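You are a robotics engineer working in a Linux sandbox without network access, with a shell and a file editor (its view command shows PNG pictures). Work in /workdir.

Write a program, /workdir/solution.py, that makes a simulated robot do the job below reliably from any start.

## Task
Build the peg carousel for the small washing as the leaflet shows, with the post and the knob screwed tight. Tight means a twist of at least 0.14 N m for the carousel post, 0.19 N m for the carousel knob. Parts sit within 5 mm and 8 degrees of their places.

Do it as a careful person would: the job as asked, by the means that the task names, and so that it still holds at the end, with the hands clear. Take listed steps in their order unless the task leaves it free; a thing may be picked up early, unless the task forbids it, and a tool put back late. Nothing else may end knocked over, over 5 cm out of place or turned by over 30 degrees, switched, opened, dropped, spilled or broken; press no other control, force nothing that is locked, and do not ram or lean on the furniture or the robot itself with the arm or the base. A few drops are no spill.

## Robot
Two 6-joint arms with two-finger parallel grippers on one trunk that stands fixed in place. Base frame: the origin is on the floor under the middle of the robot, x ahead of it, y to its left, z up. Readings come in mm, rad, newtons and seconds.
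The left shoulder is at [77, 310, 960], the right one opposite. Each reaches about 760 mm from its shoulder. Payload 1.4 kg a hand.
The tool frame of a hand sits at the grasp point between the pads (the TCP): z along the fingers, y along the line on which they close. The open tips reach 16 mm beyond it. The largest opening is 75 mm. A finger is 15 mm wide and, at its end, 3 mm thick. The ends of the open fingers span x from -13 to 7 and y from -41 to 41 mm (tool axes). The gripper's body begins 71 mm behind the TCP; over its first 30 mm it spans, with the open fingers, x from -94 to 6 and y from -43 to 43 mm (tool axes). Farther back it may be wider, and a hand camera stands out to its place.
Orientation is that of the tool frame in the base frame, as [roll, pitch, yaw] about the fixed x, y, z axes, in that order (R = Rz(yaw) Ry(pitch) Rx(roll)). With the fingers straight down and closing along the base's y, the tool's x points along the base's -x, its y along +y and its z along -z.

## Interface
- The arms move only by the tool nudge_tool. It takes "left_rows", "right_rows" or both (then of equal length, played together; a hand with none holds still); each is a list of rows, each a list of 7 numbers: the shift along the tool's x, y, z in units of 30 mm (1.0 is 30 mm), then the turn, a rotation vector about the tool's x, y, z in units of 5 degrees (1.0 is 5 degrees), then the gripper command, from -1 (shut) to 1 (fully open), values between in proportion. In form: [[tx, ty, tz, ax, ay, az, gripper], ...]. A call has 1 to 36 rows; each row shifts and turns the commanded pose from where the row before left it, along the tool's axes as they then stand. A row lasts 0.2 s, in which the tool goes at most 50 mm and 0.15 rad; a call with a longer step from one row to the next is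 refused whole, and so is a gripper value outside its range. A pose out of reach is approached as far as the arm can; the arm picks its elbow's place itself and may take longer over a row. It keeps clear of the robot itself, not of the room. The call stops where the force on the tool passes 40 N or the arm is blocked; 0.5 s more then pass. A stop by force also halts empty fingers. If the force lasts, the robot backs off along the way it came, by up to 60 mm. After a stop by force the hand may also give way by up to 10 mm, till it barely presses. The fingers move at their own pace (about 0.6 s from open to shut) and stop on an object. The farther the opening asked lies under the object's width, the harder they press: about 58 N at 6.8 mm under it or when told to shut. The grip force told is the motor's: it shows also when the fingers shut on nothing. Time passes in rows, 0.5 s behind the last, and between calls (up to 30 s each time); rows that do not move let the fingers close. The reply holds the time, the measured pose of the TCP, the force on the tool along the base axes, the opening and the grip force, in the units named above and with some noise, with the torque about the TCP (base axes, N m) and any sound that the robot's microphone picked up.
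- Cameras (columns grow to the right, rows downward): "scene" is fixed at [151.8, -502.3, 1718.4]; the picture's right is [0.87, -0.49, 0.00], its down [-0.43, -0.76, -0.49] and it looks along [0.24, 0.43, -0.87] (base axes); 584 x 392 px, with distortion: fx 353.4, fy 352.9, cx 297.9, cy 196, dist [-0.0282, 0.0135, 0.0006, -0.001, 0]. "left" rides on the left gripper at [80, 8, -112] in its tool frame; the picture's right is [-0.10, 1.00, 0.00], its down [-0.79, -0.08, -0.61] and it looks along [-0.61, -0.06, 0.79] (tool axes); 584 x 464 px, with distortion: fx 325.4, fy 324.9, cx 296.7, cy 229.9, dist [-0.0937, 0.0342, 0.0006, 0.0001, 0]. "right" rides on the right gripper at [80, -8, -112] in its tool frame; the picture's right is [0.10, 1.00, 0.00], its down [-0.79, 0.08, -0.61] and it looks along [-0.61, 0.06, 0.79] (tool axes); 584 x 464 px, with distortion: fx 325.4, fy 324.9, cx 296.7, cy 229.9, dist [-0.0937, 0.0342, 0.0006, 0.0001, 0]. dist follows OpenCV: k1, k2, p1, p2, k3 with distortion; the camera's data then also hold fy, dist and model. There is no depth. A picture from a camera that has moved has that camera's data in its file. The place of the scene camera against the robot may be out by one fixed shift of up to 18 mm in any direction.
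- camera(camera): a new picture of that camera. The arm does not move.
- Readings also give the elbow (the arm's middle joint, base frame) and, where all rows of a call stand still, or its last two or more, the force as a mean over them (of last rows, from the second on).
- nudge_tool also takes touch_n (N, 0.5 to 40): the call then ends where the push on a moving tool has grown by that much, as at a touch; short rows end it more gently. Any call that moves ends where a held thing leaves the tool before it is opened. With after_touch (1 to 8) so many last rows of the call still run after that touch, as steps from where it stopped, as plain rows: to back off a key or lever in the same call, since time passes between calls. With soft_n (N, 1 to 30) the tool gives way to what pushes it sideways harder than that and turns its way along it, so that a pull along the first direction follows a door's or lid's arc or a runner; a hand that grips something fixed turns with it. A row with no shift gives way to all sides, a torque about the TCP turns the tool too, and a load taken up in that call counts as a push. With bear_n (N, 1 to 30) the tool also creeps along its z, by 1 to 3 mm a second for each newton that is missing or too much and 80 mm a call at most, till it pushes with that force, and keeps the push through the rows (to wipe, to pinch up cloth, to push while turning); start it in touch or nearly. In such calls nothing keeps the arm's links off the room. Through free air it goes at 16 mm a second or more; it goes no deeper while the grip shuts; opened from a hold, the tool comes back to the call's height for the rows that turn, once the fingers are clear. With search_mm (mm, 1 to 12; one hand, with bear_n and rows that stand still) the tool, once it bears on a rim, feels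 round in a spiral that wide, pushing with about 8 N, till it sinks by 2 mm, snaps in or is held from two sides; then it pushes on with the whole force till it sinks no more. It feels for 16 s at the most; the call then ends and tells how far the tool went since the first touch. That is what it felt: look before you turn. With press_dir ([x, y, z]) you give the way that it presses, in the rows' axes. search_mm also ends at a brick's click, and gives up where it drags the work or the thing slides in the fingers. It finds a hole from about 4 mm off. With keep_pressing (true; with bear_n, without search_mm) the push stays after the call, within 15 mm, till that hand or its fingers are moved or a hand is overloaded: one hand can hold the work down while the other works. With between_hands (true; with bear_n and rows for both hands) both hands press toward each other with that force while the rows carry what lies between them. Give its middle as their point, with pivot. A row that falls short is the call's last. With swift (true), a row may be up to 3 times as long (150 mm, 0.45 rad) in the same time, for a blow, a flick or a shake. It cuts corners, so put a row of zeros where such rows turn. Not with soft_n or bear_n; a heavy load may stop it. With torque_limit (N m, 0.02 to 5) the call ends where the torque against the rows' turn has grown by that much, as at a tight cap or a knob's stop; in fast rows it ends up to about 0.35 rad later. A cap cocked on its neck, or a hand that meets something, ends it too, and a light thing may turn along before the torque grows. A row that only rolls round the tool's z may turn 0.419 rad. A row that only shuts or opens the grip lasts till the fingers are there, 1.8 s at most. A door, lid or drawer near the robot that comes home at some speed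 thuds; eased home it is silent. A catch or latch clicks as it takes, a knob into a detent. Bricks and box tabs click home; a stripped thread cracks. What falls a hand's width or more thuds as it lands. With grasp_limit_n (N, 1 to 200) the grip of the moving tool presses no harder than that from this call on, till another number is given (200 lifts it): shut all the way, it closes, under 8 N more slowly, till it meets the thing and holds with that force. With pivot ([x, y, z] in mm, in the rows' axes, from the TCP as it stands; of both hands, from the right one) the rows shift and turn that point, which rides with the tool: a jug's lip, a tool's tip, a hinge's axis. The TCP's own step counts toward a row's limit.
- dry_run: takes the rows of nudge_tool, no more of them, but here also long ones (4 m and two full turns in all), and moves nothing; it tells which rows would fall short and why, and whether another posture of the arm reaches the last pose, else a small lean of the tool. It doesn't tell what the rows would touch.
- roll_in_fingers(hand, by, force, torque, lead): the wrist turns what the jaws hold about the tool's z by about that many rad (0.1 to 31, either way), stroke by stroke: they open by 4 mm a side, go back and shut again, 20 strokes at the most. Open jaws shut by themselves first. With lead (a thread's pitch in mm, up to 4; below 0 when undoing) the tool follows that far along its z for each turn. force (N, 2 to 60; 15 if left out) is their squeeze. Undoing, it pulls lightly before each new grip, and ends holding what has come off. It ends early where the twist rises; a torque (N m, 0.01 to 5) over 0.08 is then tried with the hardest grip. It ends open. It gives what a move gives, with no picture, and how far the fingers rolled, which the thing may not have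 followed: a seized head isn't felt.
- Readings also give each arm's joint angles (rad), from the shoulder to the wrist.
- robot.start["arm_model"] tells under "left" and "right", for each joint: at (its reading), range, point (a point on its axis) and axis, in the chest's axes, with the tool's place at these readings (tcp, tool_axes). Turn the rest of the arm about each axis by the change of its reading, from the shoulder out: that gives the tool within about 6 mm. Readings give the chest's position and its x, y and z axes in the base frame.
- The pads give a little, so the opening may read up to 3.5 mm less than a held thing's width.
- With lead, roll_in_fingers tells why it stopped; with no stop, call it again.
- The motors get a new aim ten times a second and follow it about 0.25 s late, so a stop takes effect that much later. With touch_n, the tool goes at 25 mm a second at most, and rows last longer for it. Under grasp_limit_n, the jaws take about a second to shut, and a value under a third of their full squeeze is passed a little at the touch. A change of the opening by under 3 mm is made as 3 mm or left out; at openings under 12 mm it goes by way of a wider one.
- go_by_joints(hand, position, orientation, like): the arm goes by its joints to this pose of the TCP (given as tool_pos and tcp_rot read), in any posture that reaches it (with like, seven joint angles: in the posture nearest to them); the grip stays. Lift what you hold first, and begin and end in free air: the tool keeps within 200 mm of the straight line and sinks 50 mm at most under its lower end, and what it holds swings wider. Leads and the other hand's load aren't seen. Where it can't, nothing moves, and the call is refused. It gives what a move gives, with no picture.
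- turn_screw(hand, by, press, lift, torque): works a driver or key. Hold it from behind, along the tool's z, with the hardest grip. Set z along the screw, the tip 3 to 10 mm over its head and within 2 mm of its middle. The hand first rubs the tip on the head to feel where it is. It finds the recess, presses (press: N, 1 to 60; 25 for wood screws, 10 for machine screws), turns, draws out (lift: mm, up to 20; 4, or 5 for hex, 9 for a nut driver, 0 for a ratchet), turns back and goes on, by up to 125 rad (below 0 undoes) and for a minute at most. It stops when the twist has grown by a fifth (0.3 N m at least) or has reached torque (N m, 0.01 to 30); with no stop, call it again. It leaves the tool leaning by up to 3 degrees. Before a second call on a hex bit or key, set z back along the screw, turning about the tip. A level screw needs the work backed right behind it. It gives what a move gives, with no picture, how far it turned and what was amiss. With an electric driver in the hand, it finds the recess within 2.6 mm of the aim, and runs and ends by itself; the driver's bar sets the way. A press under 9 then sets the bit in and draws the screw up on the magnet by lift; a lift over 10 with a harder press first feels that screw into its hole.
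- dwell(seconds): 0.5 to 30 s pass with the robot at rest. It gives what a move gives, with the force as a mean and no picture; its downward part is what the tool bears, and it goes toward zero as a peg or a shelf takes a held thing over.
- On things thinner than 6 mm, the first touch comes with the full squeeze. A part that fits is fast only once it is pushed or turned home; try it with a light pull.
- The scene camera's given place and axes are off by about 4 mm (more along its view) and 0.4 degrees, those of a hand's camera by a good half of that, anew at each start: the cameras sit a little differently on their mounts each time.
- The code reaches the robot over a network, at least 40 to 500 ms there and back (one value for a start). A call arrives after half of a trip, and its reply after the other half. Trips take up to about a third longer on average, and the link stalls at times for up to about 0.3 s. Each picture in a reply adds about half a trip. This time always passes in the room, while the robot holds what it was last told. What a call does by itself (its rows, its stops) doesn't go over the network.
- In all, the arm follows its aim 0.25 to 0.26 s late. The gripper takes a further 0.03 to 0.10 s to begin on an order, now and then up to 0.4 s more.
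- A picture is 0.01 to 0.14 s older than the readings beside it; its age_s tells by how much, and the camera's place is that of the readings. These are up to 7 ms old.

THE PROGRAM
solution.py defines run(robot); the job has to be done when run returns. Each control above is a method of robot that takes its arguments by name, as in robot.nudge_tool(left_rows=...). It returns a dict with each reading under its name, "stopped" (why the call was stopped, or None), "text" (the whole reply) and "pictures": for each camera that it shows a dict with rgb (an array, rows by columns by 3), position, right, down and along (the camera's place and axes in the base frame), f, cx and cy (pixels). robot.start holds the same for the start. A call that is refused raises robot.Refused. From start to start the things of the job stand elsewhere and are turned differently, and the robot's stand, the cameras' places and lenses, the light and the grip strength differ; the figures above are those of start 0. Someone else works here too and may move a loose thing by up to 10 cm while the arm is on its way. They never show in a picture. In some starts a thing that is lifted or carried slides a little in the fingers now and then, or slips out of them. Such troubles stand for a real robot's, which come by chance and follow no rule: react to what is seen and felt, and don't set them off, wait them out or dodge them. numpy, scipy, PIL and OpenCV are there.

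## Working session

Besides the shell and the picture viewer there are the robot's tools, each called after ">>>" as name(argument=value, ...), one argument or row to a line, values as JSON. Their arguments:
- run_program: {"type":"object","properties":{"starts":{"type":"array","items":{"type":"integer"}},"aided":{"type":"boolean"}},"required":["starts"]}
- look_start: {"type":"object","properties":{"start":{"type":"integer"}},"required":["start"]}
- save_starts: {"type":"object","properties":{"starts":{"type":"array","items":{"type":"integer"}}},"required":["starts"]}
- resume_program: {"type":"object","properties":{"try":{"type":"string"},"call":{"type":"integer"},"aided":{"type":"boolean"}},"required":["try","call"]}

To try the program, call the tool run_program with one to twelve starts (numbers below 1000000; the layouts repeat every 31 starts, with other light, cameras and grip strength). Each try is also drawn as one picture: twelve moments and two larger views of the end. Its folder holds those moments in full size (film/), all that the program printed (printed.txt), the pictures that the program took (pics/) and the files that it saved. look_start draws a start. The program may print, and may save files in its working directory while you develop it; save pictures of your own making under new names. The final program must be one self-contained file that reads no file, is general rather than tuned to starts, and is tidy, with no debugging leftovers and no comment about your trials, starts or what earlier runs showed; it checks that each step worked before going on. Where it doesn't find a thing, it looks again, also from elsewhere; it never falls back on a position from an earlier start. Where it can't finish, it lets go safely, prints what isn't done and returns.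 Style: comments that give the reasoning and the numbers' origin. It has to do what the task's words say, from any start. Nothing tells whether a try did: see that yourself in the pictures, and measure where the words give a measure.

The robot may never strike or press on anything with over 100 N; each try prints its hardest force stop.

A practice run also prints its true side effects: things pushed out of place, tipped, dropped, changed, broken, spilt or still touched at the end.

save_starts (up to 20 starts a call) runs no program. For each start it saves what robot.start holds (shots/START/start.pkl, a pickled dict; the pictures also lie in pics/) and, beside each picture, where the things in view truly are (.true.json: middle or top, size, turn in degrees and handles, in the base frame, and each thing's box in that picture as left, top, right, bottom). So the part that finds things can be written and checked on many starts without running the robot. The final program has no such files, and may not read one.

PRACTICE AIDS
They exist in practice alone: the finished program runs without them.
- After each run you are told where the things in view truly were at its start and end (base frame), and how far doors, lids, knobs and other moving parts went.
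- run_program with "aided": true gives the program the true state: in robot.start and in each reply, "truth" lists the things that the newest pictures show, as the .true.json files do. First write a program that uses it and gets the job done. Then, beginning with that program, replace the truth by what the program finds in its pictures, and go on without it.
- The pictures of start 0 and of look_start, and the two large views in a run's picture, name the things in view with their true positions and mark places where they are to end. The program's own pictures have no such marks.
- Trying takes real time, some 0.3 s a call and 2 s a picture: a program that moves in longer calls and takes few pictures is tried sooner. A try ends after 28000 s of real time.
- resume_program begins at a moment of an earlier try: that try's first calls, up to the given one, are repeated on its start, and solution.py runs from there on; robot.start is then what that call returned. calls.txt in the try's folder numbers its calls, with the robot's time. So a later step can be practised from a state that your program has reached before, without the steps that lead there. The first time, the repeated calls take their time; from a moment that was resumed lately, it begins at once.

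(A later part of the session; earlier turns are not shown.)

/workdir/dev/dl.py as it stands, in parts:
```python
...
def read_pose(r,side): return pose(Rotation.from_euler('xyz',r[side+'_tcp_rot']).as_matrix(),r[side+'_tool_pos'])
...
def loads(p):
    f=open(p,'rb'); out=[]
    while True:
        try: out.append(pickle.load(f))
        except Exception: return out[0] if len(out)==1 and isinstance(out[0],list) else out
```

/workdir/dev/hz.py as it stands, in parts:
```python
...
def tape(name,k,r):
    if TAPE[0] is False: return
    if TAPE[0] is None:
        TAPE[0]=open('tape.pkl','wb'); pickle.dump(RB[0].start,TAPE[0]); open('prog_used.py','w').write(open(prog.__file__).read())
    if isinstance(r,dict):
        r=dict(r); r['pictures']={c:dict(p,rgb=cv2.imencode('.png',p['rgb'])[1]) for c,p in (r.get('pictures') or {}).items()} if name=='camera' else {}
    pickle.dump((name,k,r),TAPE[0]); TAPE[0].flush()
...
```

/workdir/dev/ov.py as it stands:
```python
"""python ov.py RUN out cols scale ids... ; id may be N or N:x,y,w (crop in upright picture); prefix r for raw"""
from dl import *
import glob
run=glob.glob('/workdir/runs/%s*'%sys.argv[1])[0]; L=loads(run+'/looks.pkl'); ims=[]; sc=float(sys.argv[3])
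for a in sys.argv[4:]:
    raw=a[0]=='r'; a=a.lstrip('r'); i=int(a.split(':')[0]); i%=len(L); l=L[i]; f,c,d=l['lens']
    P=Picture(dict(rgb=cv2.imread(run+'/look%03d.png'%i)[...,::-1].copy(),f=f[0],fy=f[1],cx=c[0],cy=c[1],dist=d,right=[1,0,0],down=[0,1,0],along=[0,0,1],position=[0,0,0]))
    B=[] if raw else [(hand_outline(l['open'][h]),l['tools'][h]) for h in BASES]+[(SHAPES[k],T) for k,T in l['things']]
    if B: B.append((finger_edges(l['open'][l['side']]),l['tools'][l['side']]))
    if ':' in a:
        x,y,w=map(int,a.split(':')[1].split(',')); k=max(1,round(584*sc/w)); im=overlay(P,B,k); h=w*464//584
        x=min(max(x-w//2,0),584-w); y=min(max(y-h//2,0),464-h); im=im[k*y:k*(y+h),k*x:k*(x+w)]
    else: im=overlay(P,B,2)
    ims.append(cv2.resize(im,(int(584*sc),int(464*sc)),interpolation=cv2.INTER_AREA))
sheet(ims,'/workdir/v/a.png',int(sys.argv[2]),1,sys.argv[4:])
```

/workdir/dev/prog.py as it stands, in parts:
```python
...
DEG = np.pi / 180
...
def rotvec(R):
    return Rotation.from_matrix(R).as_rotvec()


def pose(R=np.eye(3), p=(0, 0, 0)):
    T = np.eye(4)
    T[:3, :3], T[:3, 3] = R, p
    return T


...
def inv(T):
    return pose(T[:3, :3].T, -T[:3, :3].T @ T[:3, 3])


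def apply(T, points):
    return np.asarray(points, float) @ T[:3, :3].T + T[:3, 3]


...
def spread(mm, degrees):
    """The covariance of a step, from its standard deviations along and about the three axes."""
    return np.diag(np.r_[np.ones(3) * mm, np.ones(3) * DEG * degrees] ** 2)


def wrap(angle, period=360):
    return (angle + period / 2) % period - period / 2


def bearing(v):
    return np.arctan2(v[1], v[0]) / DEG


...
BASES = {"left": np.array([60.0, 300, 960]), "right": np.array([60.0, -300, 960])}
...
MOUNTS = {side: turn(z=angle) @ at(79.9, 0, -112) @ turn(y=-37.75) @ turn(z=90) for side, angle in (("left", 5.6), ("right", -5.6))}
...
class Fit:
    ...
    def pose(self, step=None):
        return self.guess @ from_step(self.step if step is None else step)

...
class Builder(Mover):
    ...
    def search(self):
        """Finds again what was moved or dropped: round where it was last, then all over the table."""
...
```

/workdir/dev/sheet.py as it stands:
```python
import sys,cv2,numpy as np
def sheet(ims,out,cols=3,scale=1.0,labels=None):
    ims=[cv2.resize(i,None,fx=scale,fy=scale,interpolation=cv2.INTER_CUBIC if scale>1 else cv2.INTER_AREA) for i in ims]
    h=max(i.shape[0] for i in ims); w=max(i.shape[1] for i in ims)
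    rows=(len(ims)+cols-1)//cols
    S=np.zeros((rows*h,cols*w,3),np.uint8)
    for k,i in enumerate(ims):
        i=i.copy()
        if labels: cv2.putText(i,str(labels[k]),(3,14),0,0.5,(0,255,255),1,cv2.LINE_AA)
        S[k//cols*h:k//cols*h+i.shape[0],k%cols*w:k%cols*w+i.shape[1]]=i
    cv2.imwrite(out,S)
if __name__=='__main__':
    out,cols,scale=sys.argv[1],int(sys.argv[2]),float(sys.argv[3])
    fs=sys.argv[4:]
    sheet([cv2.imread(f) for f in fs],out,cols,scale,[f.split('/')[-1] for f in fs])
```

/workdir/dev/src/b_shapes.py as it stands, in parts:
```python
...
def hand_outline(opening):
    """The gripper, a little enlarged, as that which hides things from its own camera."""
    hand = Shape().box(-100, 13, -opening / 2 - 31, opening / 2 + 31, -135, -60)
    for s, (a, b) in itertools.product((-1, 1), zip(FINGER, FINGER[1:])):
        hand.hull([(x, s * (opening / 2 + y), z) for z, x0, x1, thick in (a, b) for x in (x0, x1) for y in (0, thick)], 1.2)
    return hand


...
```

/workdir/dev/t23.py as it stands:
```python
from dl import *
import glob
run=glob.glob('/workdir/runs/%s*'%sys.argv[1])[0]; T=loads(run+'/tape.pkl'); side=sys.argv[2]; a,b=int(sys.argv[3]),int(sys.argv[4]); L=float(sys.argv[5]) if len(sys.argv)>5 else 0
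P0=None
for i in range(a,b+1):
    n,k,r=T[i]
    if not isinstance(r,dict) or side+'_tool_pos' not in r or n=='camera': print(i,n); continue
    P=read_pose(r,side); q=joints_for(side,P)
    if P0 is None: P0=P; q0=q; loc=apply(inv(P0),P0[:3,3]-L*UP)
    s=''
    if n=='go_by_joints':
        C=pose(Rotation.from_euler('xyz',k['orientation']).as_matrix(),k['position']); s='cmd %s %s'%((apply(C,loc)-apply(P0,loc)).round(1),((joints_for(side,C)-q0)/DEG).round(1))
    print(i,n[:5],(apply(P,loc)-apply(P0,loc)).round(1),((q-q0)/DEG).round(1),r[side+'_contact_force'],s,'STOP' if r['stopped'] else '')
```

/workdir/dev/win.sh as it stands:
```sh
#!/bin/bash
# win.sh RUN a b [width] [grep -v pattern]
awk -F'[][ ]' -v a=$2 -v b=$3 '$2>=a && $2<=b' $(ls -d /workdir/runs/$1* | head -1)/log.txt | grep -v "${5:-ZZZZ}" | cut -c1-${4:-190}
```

```bash
cd /workdir/runs; ls | tail -32 | tr '\n' ' '; echo; for r in 03[2-5]_*; do [ -f $r/log.txt ] && awk -v r=$r '/===== fitting the post/{on=1} /===== (tight|fitting the hub)/{on=0} on&&/plan |view|pushed|TROUB|after/{sub(/^\[[0-9]+ [0-9]+s\] /,""); s=s" | "substr($0,1,52)} END{if(s)print r, substr(s,1,520)}' $r/log.txt; done | sed 's/  */ /g'
```

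```text
027_start2 028_start0 028_start1 028_start9 029_start0 029_start1 029_start9 030_start1 031_start1 031_start4 032_start0 032_start1 032_start13 032_start20 032_start4 032_start9 033_start0 033_start1 033_start13 033_start20 033_start4 033_start9 034_start0 034_start13 035_start0 035_start12 035_start13 035_start28 035_start29 035_start3 035_start7 035_start8 
032_start0 | plan 49.0 right post grasp 40 spin 0 2 | view [ 0.54 -0.7 -0.47] | view [ 0.78 -0.1 -0.62] | TROUBLE the post can't be lined up | view [ 0.57 -0.73 -0.37] | view [ 0.78 -0.1 -0.62] | TROUBLE the post can't be lined up | view [ 0.54 -0.7 -0.47] | view [ 0.78 -0.1 -0.62] | TROUBLE the post can't be lined up | TROUBLE no post is to be found where a hand can take | TROUBLE no post is to be found where a hand can take | TROUBLE no post is to be found where a hand can take | TROUBLE no post is to be found where a
032_start1 | plan 49.67 right post grasp 40 spin 0 2 | view [ 0.4 -0.79 -0.47] | view [ 0.79 -0.04 -0.62] | TROUBLE the post can't be lined up | view [ 0.4 -0.79 -0.47] | view [ 0.79 -0.04 -0.62] | pushed [ 1.15 -1.11 -1.67] [2.4, 5.7, 0.8] | after True [ 0.01 0.08 -0.09 -0.21 -0.23 0. ]
032_start13 | plan 65.2 right post grasp 60 spin 0 2 | view [ 0.48 -0.74 -0.47] | view [ 0.48 -0.74 -0.47] | TROUBLE the post can't be lined up | view [ 0.48 -0.74 -0.47] | view [ 0.48 -0.74 -0.47] | pushed [ 9.54 -5.19 3.21] [0.6, -2.4, 7.6] | TROUBLE the post can't be lined up | view [ 0.48 -0.74 -0.47] | view [ 0.54 -0.51 -0.67] | TROUBLE the post can't be lined up | TROUBLE no post is to be found where a hand can take | TROUBLE no post is to be found where a hand can take | TROUBLE no post is to be found where a hand can
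032_start20 | plan 55.91 right post grasp 50 spin 0 2 | view [ 0.49 -0.79 -0.37] | view [ 0.48 -0.79 -0.37] | TROUBLE the post can't be lined up | view [ 0.48 -0.79 -0.37] | view [ 0.54 -0.51 -0.67] | pushed [-2.52 5.22 -0.29] [2.3, 1.9, 6.0] | pushed [2.44 0.57 1.43] [-2.5, -3.9, 3.9] | view [ 0.81 0.24 -0.53] | pushed [-0.15 2.78 5.7 ] [2.2, 3.6, 5.6] | pushed [-0.87 1.61 1.47] [0.6, -0.5, 5.2] | after True [ 0.3 -0.02 0.59 -0.29 0.41 0. ]
032_start4 | plan 38.81 right post grasp 30 spin 0 2 | view [ 0.43 -0.82 -0.37] | view [ 0.75 -0.24 -0.62] | TROUBLE the post can't be lined up | view [ 0.43 -0.82 -0.37] | view [ 0.75 -0.24 -0.62] | TROUBLE the post can't be lined up | view [ 0.43 -0.82 -0.37] | view [ 0.79 -0.04 -0.62] | TROUBLE the post can't be lined up | plan 111.95 left post grasp 70 spin 0 7 | plan 97.74 left post grasp 60 spin 0 7 | plan 121.63 right post grasp 60 spin 0 10 | plan 124.63 left post grasp 60 spin 0 13 | plan 115.36 left post grasp 70 s
032_start9 | plan 65.93 left post grasp 50 spin 0 2 | view [-0.27 0.94 -0.21] | view [ 0.43 0.77 -0.47] | TROUBLE the post can't be lined up | view [-0.26 0.89 -0.37] | view [ 0.61 0.64 -0.47] | pushed [ 0.85 1.7 -0.83] [-2.3, -0.2, 5.3] | after True [ 0.13 0.37 -0.44 -1.57 -0.86 0. ]
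033_start0 | plan 48.21 right post grasp 40 spin 0 2 | view [ 0.55 -0.69 -0.47] | view [ 0.78 -0.09 -0.62] | pushed [-0.95 -0.35 -0.65] [2.5, 3.0, -0.6] | after True [ 0.01 -0.1 -0.06 0.03 0. -0. ]
033_start1 | plan 48.55 right post grasp 40 spin 0 2 | view [ 0.41 -0.78 -0.47] | view [ 0.79 -0.03 -0.62] | pushed [-0.3 0.12 -0.72] [3.3, 4.7, 0.5] | after True [-0.02 -0.1 -0.14 0.01 -0.05 -0. ]
033_start13 | plan 65.3 right post grasp 60 spin 0 2 | view [ 0.51 -0.72 -0.47] | view [ 0.51 -0.72 -0.47] | pushed [ 4.93 -1.76 2.11] [2.6, 3.7, 0.7] | pushed [0.08 0. 1.07] [1.9, 3.0, 0.3] | after True [ 0.04 0.01 0.17 0.05 -0.02 0. ]
033_start20 | plan 57.65 right post grasp 50 spin 0 2 | view [ 0.65 -0.6 -0.47] | view [ 0.28 -0.88 -0.37] | pushed [ 3.39 -1.34 1.48] [-0.5, -0.8, 4.3] | pushed [ 2.38 -0.17 1.96] [-1.1, -1.9, 2.8] | view [ 0.65 -0.6 -0.47] | pushed [2.33 0.27 1.58] [-0.8, -1.9, 3.7] | pushed [3.55 0.71 1.64] [0.8, 0.0, 4.1] | view [ 0.28 -0.89 -0.37] | pushed [9.1 6.05 4.71] [2.4, 1.1, 5.8] | TROUBLE the post can't be lined up | view [ 0.5 -0.78 -0.37] | view [ 0.65 -0.6 -0.47] | pushed [-0.75 -1.03 -0.71] [2.4, 2.9, 2.1] | after Tru
033_start4 | plan 38.12 right post grasp 30 spin 0 2 | view [ 0.38 -0.85 -0.37] | view [ 0.78 -0.08 -0.62] | pushed [ 0.25 -1.69 0.34] [0.5, 2.2, 0.9] | after True [ 0.04 0.02 -0.01 -0.01 0.04 0. ]
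033_start9 | plan 65.73 left post grasp 50 spin 0 2 | view [-0.26 0.94 -0.21] | view [ 0.44 0.77 -0.47] | pushed [ 0.29 -0.67 -0.42] [-0.8, 0.2, 2.5] | after True [ 0.06 -0.02 -0.1 -0. 0.02 -0. ]
035_start0 | plan 48.31 right post grasp 40 spin 0 2 | view [ 0.53 -0.7 -0.47] | view [ 0.84 0.11 -0.53] | pushed [-0.26 -0.04 -0.66] [-4.2, -4.0, -2.3] | after True [-0.05 -0.03 -0.09 0.01 -0.02 0. ]
035_start12 | plan 67.05 right post grasp 60 spin 0 2 | view [ 0.55 -0.69 -0.47] | view [ 0.58 -0.73 -0.37] | pushed [0.12 1.54 1.16] [-3.7, -4.3, 0.1] | after True [ 0.03 -0.01 0.21 0.02 0. -0. ]
035_start13 | plan 65.17 right post grasp 60 spin 0 2 | view [ 0.49 -0.73 -0.47] | view [ 0.49 -0.73 -0.47] | pushed [ 0.14 1.01 -0.27] [-3.7, -4.4, -2.0] | after True [ 0.05 0.03 0.15 0.04 -0.02 0. ]
035_start28 | plan 67.56 left post grasp 60 spin 0 2 | view [-0.18 0.96 -0.21] | view [ 0.55 0.81 -0.21] | pushed [ 1.11 1.92 -0.39] [-0.2, 0.1, 3.2] | after True [ 0.05 0.05 -0.05 -0.03 0.02 -0. ]
035_start29 | plan 46.71 right post grasp 40 spin 0 2 | view [ 0.53 -0.76 -0.37] | view [ 0.83 -0.15 -0.53] | pushed [-1.92 -1.06 -1.98] [-2.7, -2.6, -3.1] | after True [-0.01 -0.01 -0.02 0.03 0.02 -0. ]
035_start3 | plan 46.5 right post grasp 40 spin 0 2 | view [ 0.55 -0.74 -0.37] | view [ 0.84 0.1 -0.53] | pushed [ 1.04 -1.63 2.24] [-1.6, -1.6, -1.1] | pushed [1.17 0.65 0.76] [-2.7, -4.1, -3.1] | after True [-0.04 -0.01 -0.01 0.01 -0.01 0. ]
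035_start7 | plan 57.52 right post grasp 50 spin 0 2 | view [ 0.49 -0.74 -0.47] | view [ 0.66 -0.58 -0.47] | pushed [2.11 3.91 1.14] [-4.3, -5.9, -3.1] | pushed [ 3.18 -1.19 2.59] [-2.3, -3.1, -1.4] | view [ 0.29 -0.88 -0.37] | pushed [ 4.06 -1.98 4.11] [-3.3, -4.5, -2.3] | pushed [ 1.61 -0.86 3.88] [-4.4, -4.5, -1.7] | view [ 0.66 -0.59 -0.47] | pushed [2.66 1.71 3.39] [-3.9, -4.1, -2.3] | pushed [ 3.14 -1.06 4.19] [-3.3, -3.5, -2.1] | view [ 0.29 -0.88 -0.37] | pushed [1.41 0.13 3.21] [-3.7, -4.3, -2.8] | TROUBLE the p
035_start8 | plan 68.27 left post grasp 60 spin 0 2 | view [-0.01 0.98 -0.21] | view [ 0.23 0.9 -0.37] | pushed [ 1.18 0.41 -0.74] [0.8, 0.0, 2.0] | after True [ 0.06 -0.03 -0.08 0.01 0.02 -0. ]
```

```bash
cd /workdir/dev; ./win.sh 035_start3 36 125 150 | grep -v arrive | grep -v TEXT | head -52
```

```text
[39 97s] look 15 left foot 0.85/5.0 disc 0.77/2.4 hub 0.80/0.2 peg 0.82(c0.4)/0.5 peg 0.81(c0.5)/0.3 peg 0.85/0.1 peg 0.72(c0.6)/0.6 peg 0.87/0.2
[39 97s] CHECKPOINT 00 39
[39 97s] ===== fitting the dish
[39 97s] plan 30.17 right dish grasp 10 spin 0 19
[42 105s] look 16 right dish 0.97/7.1 peg t 0.46/1.0 peg 0.83/1.4 peg 0.49/0.3 peg 0.96/1.6
[46 108s] look 17 right dish 0.89/1.6 peg t 0.64/0.7 peg 0.88/0.3 peg 0.84/0.4
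[50 112s] look 18 right dish* 0.92/4.4 peg t 0.80/1.4 peg 0.74/0.4 peg 0.80/0.1
[50 112s] in hand [-0.43 -0.29 -3.43 -0.44  1.68  2.48]
[53 123s] view None
[54 123s] look 19 right dish* 0.97/0.8 foot 0.84/4.0 arm 0.88/1.4 arm t 0.63/0.4 arm 0.74/0.3 arm 0.71/0.2
[54 123s] carried [-1.63 -3.45 27.24]
[58 128s] look 20 right dish* 0.97/0.1 foot 0.82/1.6 arm 0.87/1.0 arm 0.87/0.1 arm t 0.57/0.2 arm 0.69/0.1 arm 0.72/0.1
[58 128s] hover [-2.29  0.41  9.7 ] aside [0. 0.]
[62 131s] look 21 right dish* 0.96/0.1 foot 0.86/0.8 arm 0.87/0.1 arm 0.85/0.1 arm t 0.62/0.1 arm 0.75/0.1 arm 0.74/0.0
[62 131s] hover [-0.08 -0.38  5.41] aside [0. 0.]
[66 134s] look 22 right dish* 0.97/0.1 foot 0.86/0.3 arm 0.88/0.2 arm 0.84/0.1 arm t 0.61/0.1 arm 0.81/0.1 arm 0.71/0.0
[66 134s] hover [-0.5   0.1   6.05] aside [0. 0.]
[75 140s] look 23 right dish* 0.96/0.3 foot 0.88/2.5 arm 0.86/0.6 arm 0.85/0.1 arm t 0.64/0.0 arm 0.74/0.0 arm 0.85/0.0
[75 140s] pushed [ 1.15 -0.55  3.22] [-2.3, -4.6, 0.1]
[80 144s] look 24 right dish* 0.96/0.1 foot 0.75(c0.6)/2.2 arm 0.87/1.1 arm 0.86/0.0 arm t 0.62/0.1 arm 0.75/0.0 arm 0.72/0.0
[80 144s] hover [-1.93  0.57  4.99] aside [-0.46  0.22]
[84 148s] look 25 right dish* 0.97/0.1 foot 0.84/0.4 arm 0.87/0.1 arm 0.86/0.0 arm t 0.62/0.1 arm 0.80/0.0 arm 0.74/0.0
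[84 148s] hover [0.23 0.26 6.31] aside [-0.46  0.22]
[88 151s] look 26 right dish* 0.96/0.0 foot 0.85/0.3 arm 0.89/0.1 arm 0.84/0.0 arm t 0.63/0.0 arm 0.80/0.0 arm 0.73/0.0
[88 151s] hover [-0.63  0.22  6.52] aside [-0.46  0.22]
[97 157s] look 27 right dish* 0.97/0.1 foot 0.86/3.3 arm 0.86/0.4 arm 0.86/0.1 arm t 0.65/0.0 arm 0.89/0.0 arm 0.68/0.0
[97 157s] pushed [ 3.96 -1.03  4.54] [-1.4, -4.0, 1.0]
[98 159s] view None
[102 163s] look 28 right dish* 0.96/0.0 foot 0.80/2.8 arm 0.89/1.5 arm 0.86/0.0 arm t 0.64/0.0 arm 0.81/0.1 arm 0.68/0.0
[102 163s] hover [-1.1   2.23  5.15] aside [-0.18  0.63]
[106 166s] look 29 right dish* 0.97/0.0 foot 0.90/0.5 arm 0.88/0.0 arm 0.85/0.1 arm t 0.63/0.0 arm 0.81/0.0 arm 0.73/0.0
[106 166s] hover [-0.84  1.05  6.14] aside [-0.18  0.63]
[110 169s] look 30 right dish* 0.97/0.0 foot 0.87/0.5 arm 0.88/0.3 arm 0.85/0.1 arm t 0.65/0.1 arm 0.82/0.0 arm 0.68/0.0
[110 169s] hover [-0.15  0.11  6.73] aside [-0.18  0.63]
[119 176s] look 31 right dish* 0.97/0.2 foot 0.88/3.1 arm 0.88/0.4 arm 0.85/0.1 arm t 0.64/0.0 arm 0.87/0.0 arm 0.68/0.0
[119 176s] pushed [ 2.66 -1.39  4.16] [-1.0, -3.9, 1.7]
[124 180s] look 32 right dish* 0.97/0.0 foot 0.87/2.6 arm 0.87/0.7 arm 0.85/0.0 arm t 0.63/0.0 arm 0.85/0.1 arm 0.72/0.0
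[124 180s] hover [-2.7   2.94  5.45] aside [-1.83  0.98]
```

```bash
cd /workdir/dev; python3 t23.py 035_start3 right 87 97 0 | cut -c1-150; grep -n "arrive" /workdir/runs/035_start3/log.txt | sed -n 8,11p | cut -c1-170; ./win.sh 035_start13 205 222 170; ./win.sh 035_start28 1596 1603 330
```

```text
87 dwell [0. 0. 0.] [0. 0. 0. 0. 0. 0.] [0.6, 3.9, -0.4]  
88 camera
89 go_by [0. 0. 0.] [0. 0. 0. 0. 0. 0.] [1.5, 3.7, -0.8] cmd [1.8 2.5 3.8] [-0.1 -0.7  0.6 -1.1  0.3  0.8] 
90 go_by [-0.2 -1.6 -1.6] [-0.1 -0.4  1.1 -0.8  0.3  0.4] [1.3, 4.6, -0.9] cmd [1.8 2.3 3.2] [-0.2 -0.8  0.9 -1.4  0.4  0.9] 
91 go_by [ 0.  -0.7 -1.2] [-0.1 -0.4  1.1 -1.   0.4  0.5] [1.7, 4.4, -1.6] cmd [1.9 2.1 2.6] [-0.2 -0.9  1.2 -1.8  0.6  1. ] 
92 go_by [-0.2 -0.3 -1.4] [-0.  -0.4  1.1 -1.1  0.3  0.6] [0.0, 1.2, -1.0] cmd [1.9 1.9 2. ] [-0.3 -1.   1.6 -2.1  0.8  1.1] 
93 go_by [ 0.4 -1.8 -2.7] [-0.3 -0.7  1.9 -1.7  0.9  0.5] [0.9, 4.2, -1.6] cmd [2.  1.7 1.4] [-0.3 -1.1  1.9 -2.4  1.   1.2] 
94 go_by [ 0.2 -1.4 -2.8] [-0.3 -0.7  1.9 -1.7  1.   0.5] [1.8, 3.2, -1.5] cmd [2.  1.5 0.8] [-0.4 -1.2  2.2 -2.7  1.2  1.4] 
95 go_by [ 0.2 -2.3 -4. ] [-0.4 -1.   2.8 -2.6  1.3  1. ] [0.3, 4.3, -0.7] cmd [2.  1.3 0.3] [-0.4 -1.3  2.5 -3.   1.4  1.5] 
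96 nudge [ 0.5  2.7 -4.4] [ 0.1  0.4  0.6 -1.7 -0.1  0.3] [-1.4, -4.0, 1.0]  
97 camera
130:[87 151s] arrive right [ 69.  53.  68.  35. -20.  22.] [-1. -1.  1. -1.  1.  1.] [ 0.06 -0.06  0.17 -0.17 -0.16  0.01] miss [ 0.1  0.  -0. ]
136:[101 163s] arrive right [ 69.  53.  68.  35. -19.  21.] [-1. -1.  1. -1.  1.  1.] [ 0.06  0.13 -0.27  0.27 -0.1  -0.33] miss [ 0.5 -0.2 -0.1]
139:[105 166s] arrive right [ 69.  53.  68.  35. -20.  21.] [-1. -1.  1. -1.  1.  1.] [-0.03 -0.03  0.01 -0.14  0.    0.03] miss [-0.5 -0.4 -0.3]
142:[109 169s] arrive right [ 69.  53.  68.  35. -20.  21.] [-1. -1.  1. -1.  1.  1.] [ 0.02  0.08 -0.08  0.05 -0.09 -0.11] miss [-0.   0.   0.2]
[207 382s] look 49 left hub 0.78/7.8 disc 0.73/0.6 peg t 0.63/0.3 peg 0.88/0.2
[210 386s] arrive left [-56.  56.  55.  46.  -4.  -6.] [ 1.  1. -1.  1. -1. -1.] [-0.13  0.08  0.07 -0.15  0.29  0.31] miss [0.4 0.5 0.9]
[211 386s] look 50 left hub 0.75/1.9 disc 0.74/0.5 peg t 0.59/0.1 peg 0.87/0.1
[215 390s] look 51 left hub* 0.76/1.0 disc 0.74/2.6 peg t 0.63/0.2 peg 0.89/0.3
[215 390s] in hand [-0.12 -0.1   1.23  0.03  0.34 -0.22]
[216 393s] TEXT ['stopped in row 5 (left hand): the held thing left the tool; the commanded pose is now the measured one'] | stopped
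[216 393s] TROUBLE the hand met something
[217 393s] look 52 left hub* 0.16(c0.5)/0.1 hub* 0.22(c0.4)/21.2 disc 0.73/0.6 peg t 0.65/0.2 peg 0.78/0.1 peg 0.69/0.1
[222 402s] look 53 left fing 0.86/0.0 dish 0.88/1.2 hub 0.64/14.2 post 0.86/0.9 peg 0.82/0.1
[222 402s] ===== fitting the hub
[1598 2043s] arrive left [14. 22. 66. 83. 22. 70.] [ 1. -1.  1. -1. -1. -1.] [ 0.03  0.18 -0.2   0.4   0.04  0.  ] miss [ 0.9 -0.2  0.4]
[1600 2043s] look 426 right fing 0.88/0.0 disc 0.87/0.2 hub 0.76(c0.4)/0.2 arm 0.82/0.3 arm 0.79/0.2 arm 0.89/0.2 arm 0.95/0.4 arm 0.78/0.2 arm 0.65/0.2 peg* 0.64/1.6
[1600 2043s] look 427 left arm 0.87/1.4 arm t 0.68/1.4 peg* 0.57/2.0 arm 0.88/0.3
[1600 2043s] hover [-3.1   1.15 52.47] aside [-1.43 -0.69]
[1601 2045s] TEXT ['left hand out of reach, approached as far as the arm can: row 2 (row 2: joint 4 at its end (1 is at the shoulder); short by 5.0 mm and 0.07 rad)'] 
[1601 2045s] TROUBLE the arm fell short of a pose
[1602 2045s] look 428 left arm t 0.68/1.2 arm 0.80/0.1 peg* 0.60/0.1 arm 0.86/0.3
```

```bash
cd /workdir/dev; cat > t24.py <<'EOF'
from dl import *
import glob
allv=[]
for run in sorted(glob.glob('/workdir/runs/035*')):
    T=loads(run+'/tape.pkl'); last=T[0]; off={s:[] for s in BASES}; rows=[]; ln=None
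    for i,(n,k,r) in enumerate(T[1:],1):
        if not isinstance(r,dict): continue
        if n=='camera':
            s=k['camera']; p=r['pictures'][s]; u,_,v=np.linalg.svd(np.array([p['right'],p['down'],p['along']],float).T)
            G=pose(u@v,p['position'])@inv(MOUNTS[s]); R=read_pose(last,s); off[s].append(np.r_[R[:3,3]-G[:3,3],rotvec(R[:3,:3]@G[:3,:3].T)/DEG]); rows.append((i,s,off[s][-1],ln,p.get('age_s')))
        else: last=r; ln=n
    m={s:np.median(off[s],0) for s in off}
    d=[(i,np.linalg.norm((o-m[s])[:3]),np.linalg.norm((o-m[s])[3:]),l,a) for i,s,o,l,a in rows]
    allv+=d
    print(run[-10:],len(d),' '.join('%d:%.1f/%.1f%s'%(i,a,b,l[0]) for i,a,b,l,_ in d if a>2 or b>0.6)[:400])
a=np.array([x[1:3] for x in allv]); print(np.percentile(a,[50,90,97,99],axis=0).round(2).T)
print([k for k in T[-1][2].keys()][:30] if T[-1][0]=='camera' else [list(r.keys()) for n,k,r in T[1:] if n=='camera'][0])
EOF
python3 t24.py; grep -n "look 133\|look 136" /workdir/runs/035_start0/log.txt | cut -c1-60
```

```text
035_start0 317 475:2.4/0.5n
35_start12 301 22:2.0/0.6n 75:2.2/0.5n 91:1.4/0.7n 389:2.1/0.5n 428:2.1/0.5n 494:2.2/0.7n 578:2.3/0.5n 863:2.4/0.5n 990:2.4/0.2n
35_start13 299 309:2.1/0.5n 578:2.6/0.7n 675:2.2/0.5n 864:2.0/0.4n 1036:2.4/0.5n
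35_start28 505 275:2.1/0.4n 443:2.2/0.4n 539:2.3/0.5n
35_start29 521 50:1.3/0.7n 430:0.7/0.7n 581:2.2/0.5n 821:2.2/0.5n
035_start3 133 
035_start7 141 9:1.2/0.6n 98:1.0/0.8n 423:0.9/0.7n
035_start8 385 404:2.1/0.5n 577:2.1/0.4n
[[0.29 0.84 1.52 1.93]
 [0.07 0.23 0.4  0.5 ]]
['stopped', 'text', 'taken', 'truth', 'pictures']
392:[460 674s] look 133 left dish 0.19/3.9 foot 0.34(c0.5)/1
400:[468 689s] look 136 left dish 0.54/4.2 foot 0.41(c0.0)/0
```

```bash
cd /workdir/dev; ./win.sh 035_start0 448 480 230; python3 t23.py 035_start0 left 455 470 0 | cut -c1-120; python3 ov.py 035_start0 3 0.8 132 133 134 135 136 137
```

```text
[448 657s] look 128 right fing 0.91/0.0 hub 0.81/0.2 dish 0.73/0.1 arm 0.79/0.4 arm 0.88/0.0 arm* 0.70/0.4 arm 0.80/0.1 post 0.77/0.1 arm 0.65/0.0
[448 657s] probe [ 0.79  0.34 18.77] [-3.8, 0.9, -1.6]
[450 658s] look 129 right fing 0.89/0.0 hub 0.74/0.7 dish 0.69/0.4 arm 0.81/0.2 arm 0.29/0.1 arm* 0.76/0.4 arm 0.72/0.1 arm 0.39/0.0 post 0.73/0.1
[450 658s] pushed [-0.33  0.62 -0.95] [3.2, -0.7, 2.6]
[454 661s] look 130 right fing 0.89/0.0 hub 0.84/0.5 dish 0.71/0.4 arm 0.88/0.7 arm 0.87/1.3 arm 0.75/0.9 arm 0.77/0.5 arm 0.88/0.7 post 0.72/0.1
[454 661s] look 131 left hub 0.79/1.1 arm 0.72/0.6 arm 0.68/0.8 arm t 0.64/0.2 post 0.70/0.1 peg 0.75(c0.6)/0.4
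[454 661s] after True [-0.74 -0.2  -2.92  0.62  3.07 -0.05]
[454 661s] CHECKPOINT 08 454
[454 661s] ===== fitting the arm
[457 667s] look 132 left fing 0.74/0.0 arm 0.83/3.0 knob 0.70/0.1
[457 667s] find knob [150  39] 0.74/1.0/0
[457 667s] missing [] []
[457 667s] plan 95.71 left arm grasp 7.0 spin 0 2
[460 674s] look 133 left dish 0.19/3.9 foot 0.34(c0.5)/1.7 arm 0.08(c0.0)/5.6 arm 0.18/27.8 arm t 0.14/2.6 knob 0.05(c0.3)/2.5
[460 674s] TROUBLE the arm isn't where it was
[462 677s] look 134 right fing 0.87/0.0 hub 0.87/1.0 dish 0.69/0.5 arm 0.91/0.4 arm 0.72/0.3 arm 0.85/0.6 arm 0.82/0.1 arm 0.83/0.0 post 0.73/0.1
[462 677s] ===== fitting the arm
[465 683s] look 135 left fing 0.77/0.0 arm 0.83/3.7 knob 0.70/0.1 arm t 0.57/0.2
[465 683s] find knob [152  68] 0.70/1.0/0
[465 683s] missing [] []
[465 683s] plan 103.1 left arm grasp 7.0 spin 0 2
[468 689s] look 136 left dish 0.54/4.2 foot 0.41(c0.0)/0.3 arm 0.37(c0.0)/2.6 arm 0.30/11.6 arm t 0.13/1.2 knob 0.11/0.5
[468 689s] TROUBLE the arm isn't where it was
[469 689s] look 137 right fing 0.85/0.0 hub 0.87/0.3 dish 0.76/0.1 arm 0.92/0.2 arm 0.70/0.2 arm 0.88/0.3 arm 0.83/0.1 arm 0.82/0.0 post 0.73/0.1
[469 689s] ===== fitting the arm
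[472 696s] look 138 left fing 0.74/0.0 arm t 0.55/1.1 arm 0.78/1.9 knob 0.80/0.2
[472 696s] missing [] []
[472 696s] plan 113.39 left arm grasp 7.0 spin 0 2
[475 703s] look 139 left dish 0.21(c0.3)/0.4 foot 0.30(c0.4)/1.1 arm 0.10(c0.0)/0.8 arm 0.15(c0.0)/14.4 arm t 0.19/2.6 knob 0.12(c0.0)/1.8
[475 703s] TROUBLE the arm isn't where it was
[477 706s] look 140 right fing 0.92/0.0 hub 0.83/0.8 dish 0.82/0.5 foot 0.93(c0.0)/0.6 arm 0.79/0.2 arm 0.90/0.2 arm 0.83/0.0 post 0.67/0.1 arm 0.91/0.1 arm 0.89/0.0
[477 706s] ===== fitting the arm
[480 713s] look 141 left fing 0.73/0.0 arm 0.79/1.9 arm t 0.42/0.2 knob 0.66/0.4
[480 713s] find knob [151  65] 0.77/1.0/0
[480 713s] missing [] []
[480 713s] plan 113.73 left arm grasp 12.0 spin -140 2
[480 713s] spin -140 -140.0 left
455 nudge [0. 0. 0.] [0. 0. 0. 0. 0. 0.] [-1.6, -1.2, 0.3]  
456 nudge [ 2.  -0.3  0.1] [-0.1  0.2 -0.2 -0.3 -0.  -0. ] [0.3, 0.0, 0.5]  
457 camera
458 nudge [ 2.  -0.4  0. ] [-0.1  0.2 -0.3 -0.2 -0.  -0. ] [-1.6, -1.5, 0.5]  
459 nudge [ 19.5  34.8 -97.8] [   2.    31.3  -38.8   35.5  -11.  -101.2] [-5.3, -1.3, 0.1]  
460 camera
461 nudge [ 20.   34.4 -97.8] [   2.    31.4  -39.    35.7  -11.  -101.8] [0.2, 0.5, 0.2]  
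462 camera
463 nudge [-19.5  -5.3  -1.6] [  0.3   5.6 -12.3  17.   -1.2  -1.5] [4.4, 1.4, 1.1]  
464 nudge [-19.6  -4.8  -1.7] [  0.4   5.5 -12.1  16.8  -1.2  -0.8] [4.7, 1.9, 0.5]  
465 camera
466 nudge [-19.8  -4.9  -1.9] [  0.4   5.5 -11.9  16.7  -1.2  -0.7] [-0.1, 0.6, -0.9]  
467 nudge [ 20.3  35.7 -97.4] [   2.1   31.3  -38.8   35.2  -10.8 -100.9] [-4.9, -1.3, -0.9]  
468 camera
469 camera
470 nudge [-91.7 -28.9 -62.3] [ -0.3 -16.4  39.1 -22.2  -0.6  -0.8] [2.5, 0.8, -0.3]  
```

View /workdir/v/a.png

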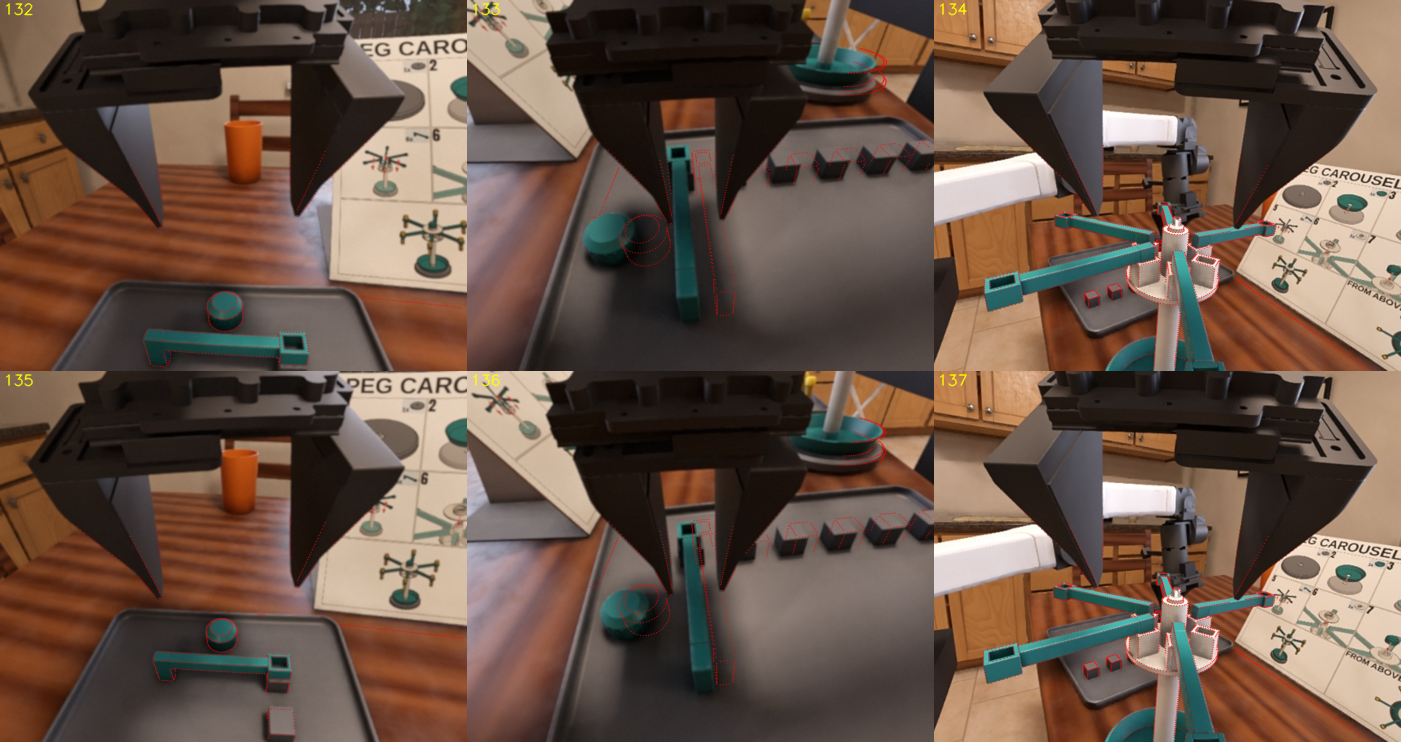

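```bash
cd /workdir/dev; cat t22.py; sed -n '/peg = /,/kit = /p' src/b_shapes.py | head -30; sed -n 1,25p dl.py | cut -c1-160
```

```text
import glob,sys; from dl import *; from t21 import pic
FREE={'0':-2,'8':86,'12':3,'29':115}
def ridge(P,T,B,yaws):
    out=[]; z=np.r_[10.5,12.5,25.5,27,28.5,33:44:2.5]
    for a in yaws:
        X=T@at(yaw=a); s=np.sign(inv(X)[1,3]); pts=apply(X,np.array([[(x,s*4.9,h) for x in(-4.4,0,4.4)] for h in z]).reshape(-1,3))
        ok=np.zeros(len(pts),bool); ok[unhidden(pts,B)]=1; u=P.pixels(pts); ok=(ok&P.shows(u)).reshape(-1,3).all(1)
        c=P.sample(P.smooth,u).reshape(-1,3,3); n=lambda v:np.linalg.norm(v,axis=1); y=P.sample(P.colour_map('yellow'),u).reshape(-1,3)
        r=(np.minimum(n(c[:,1]-c[:,0]),n(c[:,1]-c[:,2]))-n(c[:,0]-c[:,2]))/n(c[:,0]+c[:,2])*2*y[:,0]*y[:,2]
        out.append((np.clip(r,-.1,.4)*ok).sum()/len(z))
    return np.array(out)
rows=[]; yaws=np.arange(-90,90,5)
for r in ('0','8','12','29'):
    run='/workdir/runs/035_start'+r; L=loads(run+'/looks.pkl'); home=None
    for i,l in enumerate(L):
        tr=[T for k,T in l['things'] if k=='peg tray']
        if not tr: continue
        for j,(k,T) in enumerate(l['things']):
            if k!='peg' or np.linalg.norm(T[:3,3])>330 or T[2,3]<30: continue
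            R=inv(tr[0])@T
            if abs(R[2,3])>3 or not 20<min(apart(R,H) for H in PEG_HOLDERS)<40: continue
            T=tr[0]@at(*R[:3,3],FREE[r]); P=pic(run,i,l)
            B=[(hand_outline(l['open'][h]),l['tools'][h]) for h in BASES]+[(SHAPES[kk],TT) for jj,(kk,TT) in enumerate(l['things']) if jj!=j and kk!='leaflet']
            f0=Fit(P,SHAPES['peg'],T,spread([.7,.7,.3],[.3,.3,5]),B)
            if f0.count<12 or f0.share()<.7: continue
            sc=ridge(P,T,B,yaws); fits=[Fit(P,SHAPES['peg'],T@at(yaw=a),spread([.7,.7,.3],[.3,.3,5]),B) for a in range(-90,90,15)]
            q=np.array([f.quality for f in fits]); ang=np.array([wrap(a+f.step[5]/DEG,180) for a,f in zip(range(-90,90,15),fits)])
            eye=inv(T)[:3,3]
            print(r,i,'d%.0f az%.0f el%.0f'%(np.linalg.norm(eye),wrap(bearing(eye),180),np.arctan2(eye[2],np.hypot(*eye[:2]))/DEG),'ridge %d %.2f rival %.2f'%(yaws[sc.argmax()],sc.max(),sc[np.abs(wrap(yaws-yaws[sc.argmax()],180))>25].max()),'| fit %.0f %.2f rival %.2f'%(ang[q.argmax()],q.max(),q[np.abs(wrap(ang-ang[q.argmax()],180))>20].max()))
    peg = Shape("yellow", 2).turned([(0, 50), (10.5, 50), (10.5, 61), (8, 64), (0, 64)], faint=(2,))
    peg.box(-4.5, 4.5, -4.9, 4.9, 0, 50).box(-6.5, 6.5, -4.9, 4.9, 3, 50).uprights((-6.5, 6.5), 9.8, 4, 48).rect(-4.5, 4.5, 9.8, 0)
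    for y in (-4.9, 4.9):  # the wide faces show the round spring and the gap over it
        spring = [(2.8 * np.sin(a), y, 27 + 2.8 * np.cos(a)) for a in np.linspace(0.6, 5.7, 5)]
        for a, b in [*itertools.pairwise(spring), ((1, y, 31), (2.1, y, 46)), ((-1, y, 31), (-2.1, y, 46))]:
            peg.line(a, b)
    peg_tray, arm_tray = Shape(None, 3), Shape(None, 3)
    for tray in (peg_tray, arm_tray):
        for s in (-1, 1):
            tray.box(*sorted((s * 127, s * 134)), -169, 169, -6, 10).box(-134, 134, *sorted((s * 162, s * 169)), -6, 10)
        tray.box(-134, 134, -169, 169, -6, -1)
    for T in PEG_HOLDERS:
        peg_tray.socket(T, 15.2, 11.8, 2.7, 0, 23.8)
    peg_tray.socket(POST_HOLDER, 24.1, 24.1, 2.55, 0, 40)
    for T in ARM_RESTS:
        T = T @ at(EYE_X)
        arm_tray.box(-10, 10, -9.8, 9.8, 0, 20.4, T).rect(-10, 10, 19.6, 20.4, T).uprights((-10, 10), 19.6, 0, 20, T)
    kit = {"foot": foot.cored((30, 18), (60, 18)), "dish": dish.cored((30, 2), (48, 2)), "post": post.cored([(0, 0, 10), (0, 0, 195)]),
"""dev helpers: truth -> things, overlays"""
import pickle, json, time, sys
import numpy as np, cv2
import prog
from prog import *
from sheet import sheet
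np.set_printoptions(precision=2,suppress=True,linewidth=170)
KIND={'carousel foot':'foot','drip dish':'dish','carousel hub':'hub','carousel arm':'arm','hanging peg':'peg','clamp disc':'disc','carousel knob':'knob','carous
def truth_poses(things):
    out=[]
    for t in things:
        k=KIND.get(t['name'])
        if k: out.append((k,at(t['centre'][0],t['centre'][1],t['foot_top_z'][0],t['yaw']),t))
    return out
def seed(world,things,sig=0.5):
    P=truth_poses(things); flat=lambda mm,d:spread([mm,mm,0.05],[0.03,0.03,d])
    for k,T,t in P:
        if k in ('knob','post'): continue
        if t['tilt']>45:
            T=at(*t['centre'],t['yaw'])@turn(x=90)@at(z=-17); world.add(k,T,spread(2,5))
        else: world.add(k,T,flat(sig,0.7))
    hub=world.one('hub').T; tray=world.add('peg tray',hub@at(-68,99),flat(1,0.7))
    post=world.add('post',tray.T@POST_HOLDER,spread([1.5,1.5,.1],[1,1,.01]))
    arms=[a for a in world.all('arm') if tilt_of(a.T)<5]; far=max(arms,key=lambda a:a.T[0,3])
    world.add('knob',far.T@at(-1.6,49.4),flat(2,.01))
```

```bash
cd /workdir/dev; cat > t25.py <<'EOF'
import glob,sys,re; from dl import *; from t21 import pic
from multiprocessing import Pool
def job(r):
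    run='/workdir/runs/035_start'+r; L=loads(run+'/looks.pkl'); lines=open(run+'/log.txt').read().split('\n'); out=[]
    for n,x in enumerate(lines):
        if 'carried' in x and 'peg*' in lines[n-1]+lines[n-2]:
            m=re.search(r'look (\d+) (\w+)',lines[n-2])
            if not m: continue
            i=int(m.group(1)); l=L[i]; o='left' if l['side']=='right' else 'right'
            j=min((j for j,(k,T) in enumerate(l['things']) if k=='peg'),key=lambda j:np.linalg.norm(apply(l['things'][j][1],(0,0,55))-l['tools'][o][:3,3])); T=l['things'][j][1]
            P=pic(run,i,l); B=[(hand_outline(l['open'][h]),l['tools'][h]) for h in BASES]+[(SHAPES[kk],TT) for jj,(kk,TT) in enumerate(l['things']) if jj!=j and kk!='leaflet']
            q=np.array([Fit(P,SHAPES['peg'],T@at(yaw=a),spread([.7,.7,.3],[.3,.3,5]),B).quality for a in range(0,180,15)])
            nxt=[y for y in lines[n:] if 'TROUB' in y or 'after' in y][:1]; k=next((c for c,y in enumerate(lines[n:]) if 'TROUB' in y or 'after' in y),0)
            eye=inv(T)[:3,3]
            out.append('%s/%d d%.0f az%.0f best %d %.2f now %.2f probes %d %s'%(r,i,np.linalg.norm(eye),wrap(bearing(eye),180),wrap(15*q.argmax(),180),q.max(),q[[0,1,-1]].max(),sum('probe' in y for y in lines[n:n+k]),'T' if nxt and 'TROUB' in nxt[0] else 'ok'))
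    return out
with Pool(4) as p:
    for o in p.map(job,['0','8','12','13','28','29']): print('\n'.join(o))
EOF
nproc; python3 t25.py
```

```text
2
0/202 d311 az-30 best 0 0.88 now 0.88 probes 1 ok
0/319 d401 az-43 best -45 0.44 now 0.29 probes 0 ok
8/210 d405 az-42 best 0 0.89 now 0.89 probes 1 ok
8/225 d310 az10 best 15 0.88 now 0.88 probes 2 ok
8/248 d308 az-88 best 75 0.90 now 0.80 probes 7 ok
8/327 d311 az-50 best 0 0.93 now 0.93 probes 1 ok
12/222 d310 az-42 best 15 0.91 now 0.91 probes 1 ok
12/237 d314 az-13 best 0 0.71 now 0.71 probes 1 ok
12/252 d312 az-63 best 0 0.89 now 0.89 probes 1 ok
12/265 d310 az-89 best 15 0.90 now 0.90 probes 1 ok
12/278 d411 az10 best 0 0.84 now 0.84 probes 1 ok
12/291 d409 az73 best 0 0.87 now 0.87 probes 1 ok
13/218 d306 az-19 best -30 0.82 now 0.81 probes 1 ok
13/232 d306 az-42 best 0 0.92 now 0.92 probes 1 ok
13/246 d403 az-21 best 0 0.83 now 0.83 probes 1 ok
13/260 d306 az-70 best 0 0.91 now 0.91 probes 1 ok
13/276 d403 az57 best 0 0.92 now 0.92 probes 1 ok
13/289 d399 az42 best 0 0.91 now 0.91 probes 1 ok
28/200 d305 az-59 best 0 0.88 now 0.88 probes 1 ok
28/215 d307 az-21 best 0 0.68 now 0.68 probes 1 ok
28/231 d308 az68 best -60 0.86 now 0.72 probes 7 T
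28/283 d307 az56 best -45 0.86 now 0.75 probes 7 T
28/337 d304 az38 best -45 0.80 now 0.64 probes 7 T
28/387 d397 az-17 best -15 0.81 now 0.81 probes 6 T
28/430 d310 az-78 best -15 0.66 now 0.66 probes 7 T
28/475 d402 az68 best 30 0.76 now 0.64 probes 0 T
28/479 d397 az84 best -15 0.79 now 0.79 probes 3 ok
29/209 d305 az-37 best 0 0.86 now 0.86 probes 1 ok
29/222 d400 az71 best 75 0.89 now 0.52 probes 7 T
29/269 d399 az19 best 75 0.94 now 0.91 probes 7 T
29/314 d399 az68 best 75 0.83 now 0.48 probes 7 T
29/366 d309 az41 best 60 0.92 now 0.60 probes 7 T
29/424 d311 az51 best 45 0.81 now 0.56 probes 8 T
29/438 d401 az34 best 75 0.86 now 0.74 probes 7 T
29/481 d405 az53 best 60 0.70 now 0.53 probes 0 ok
```

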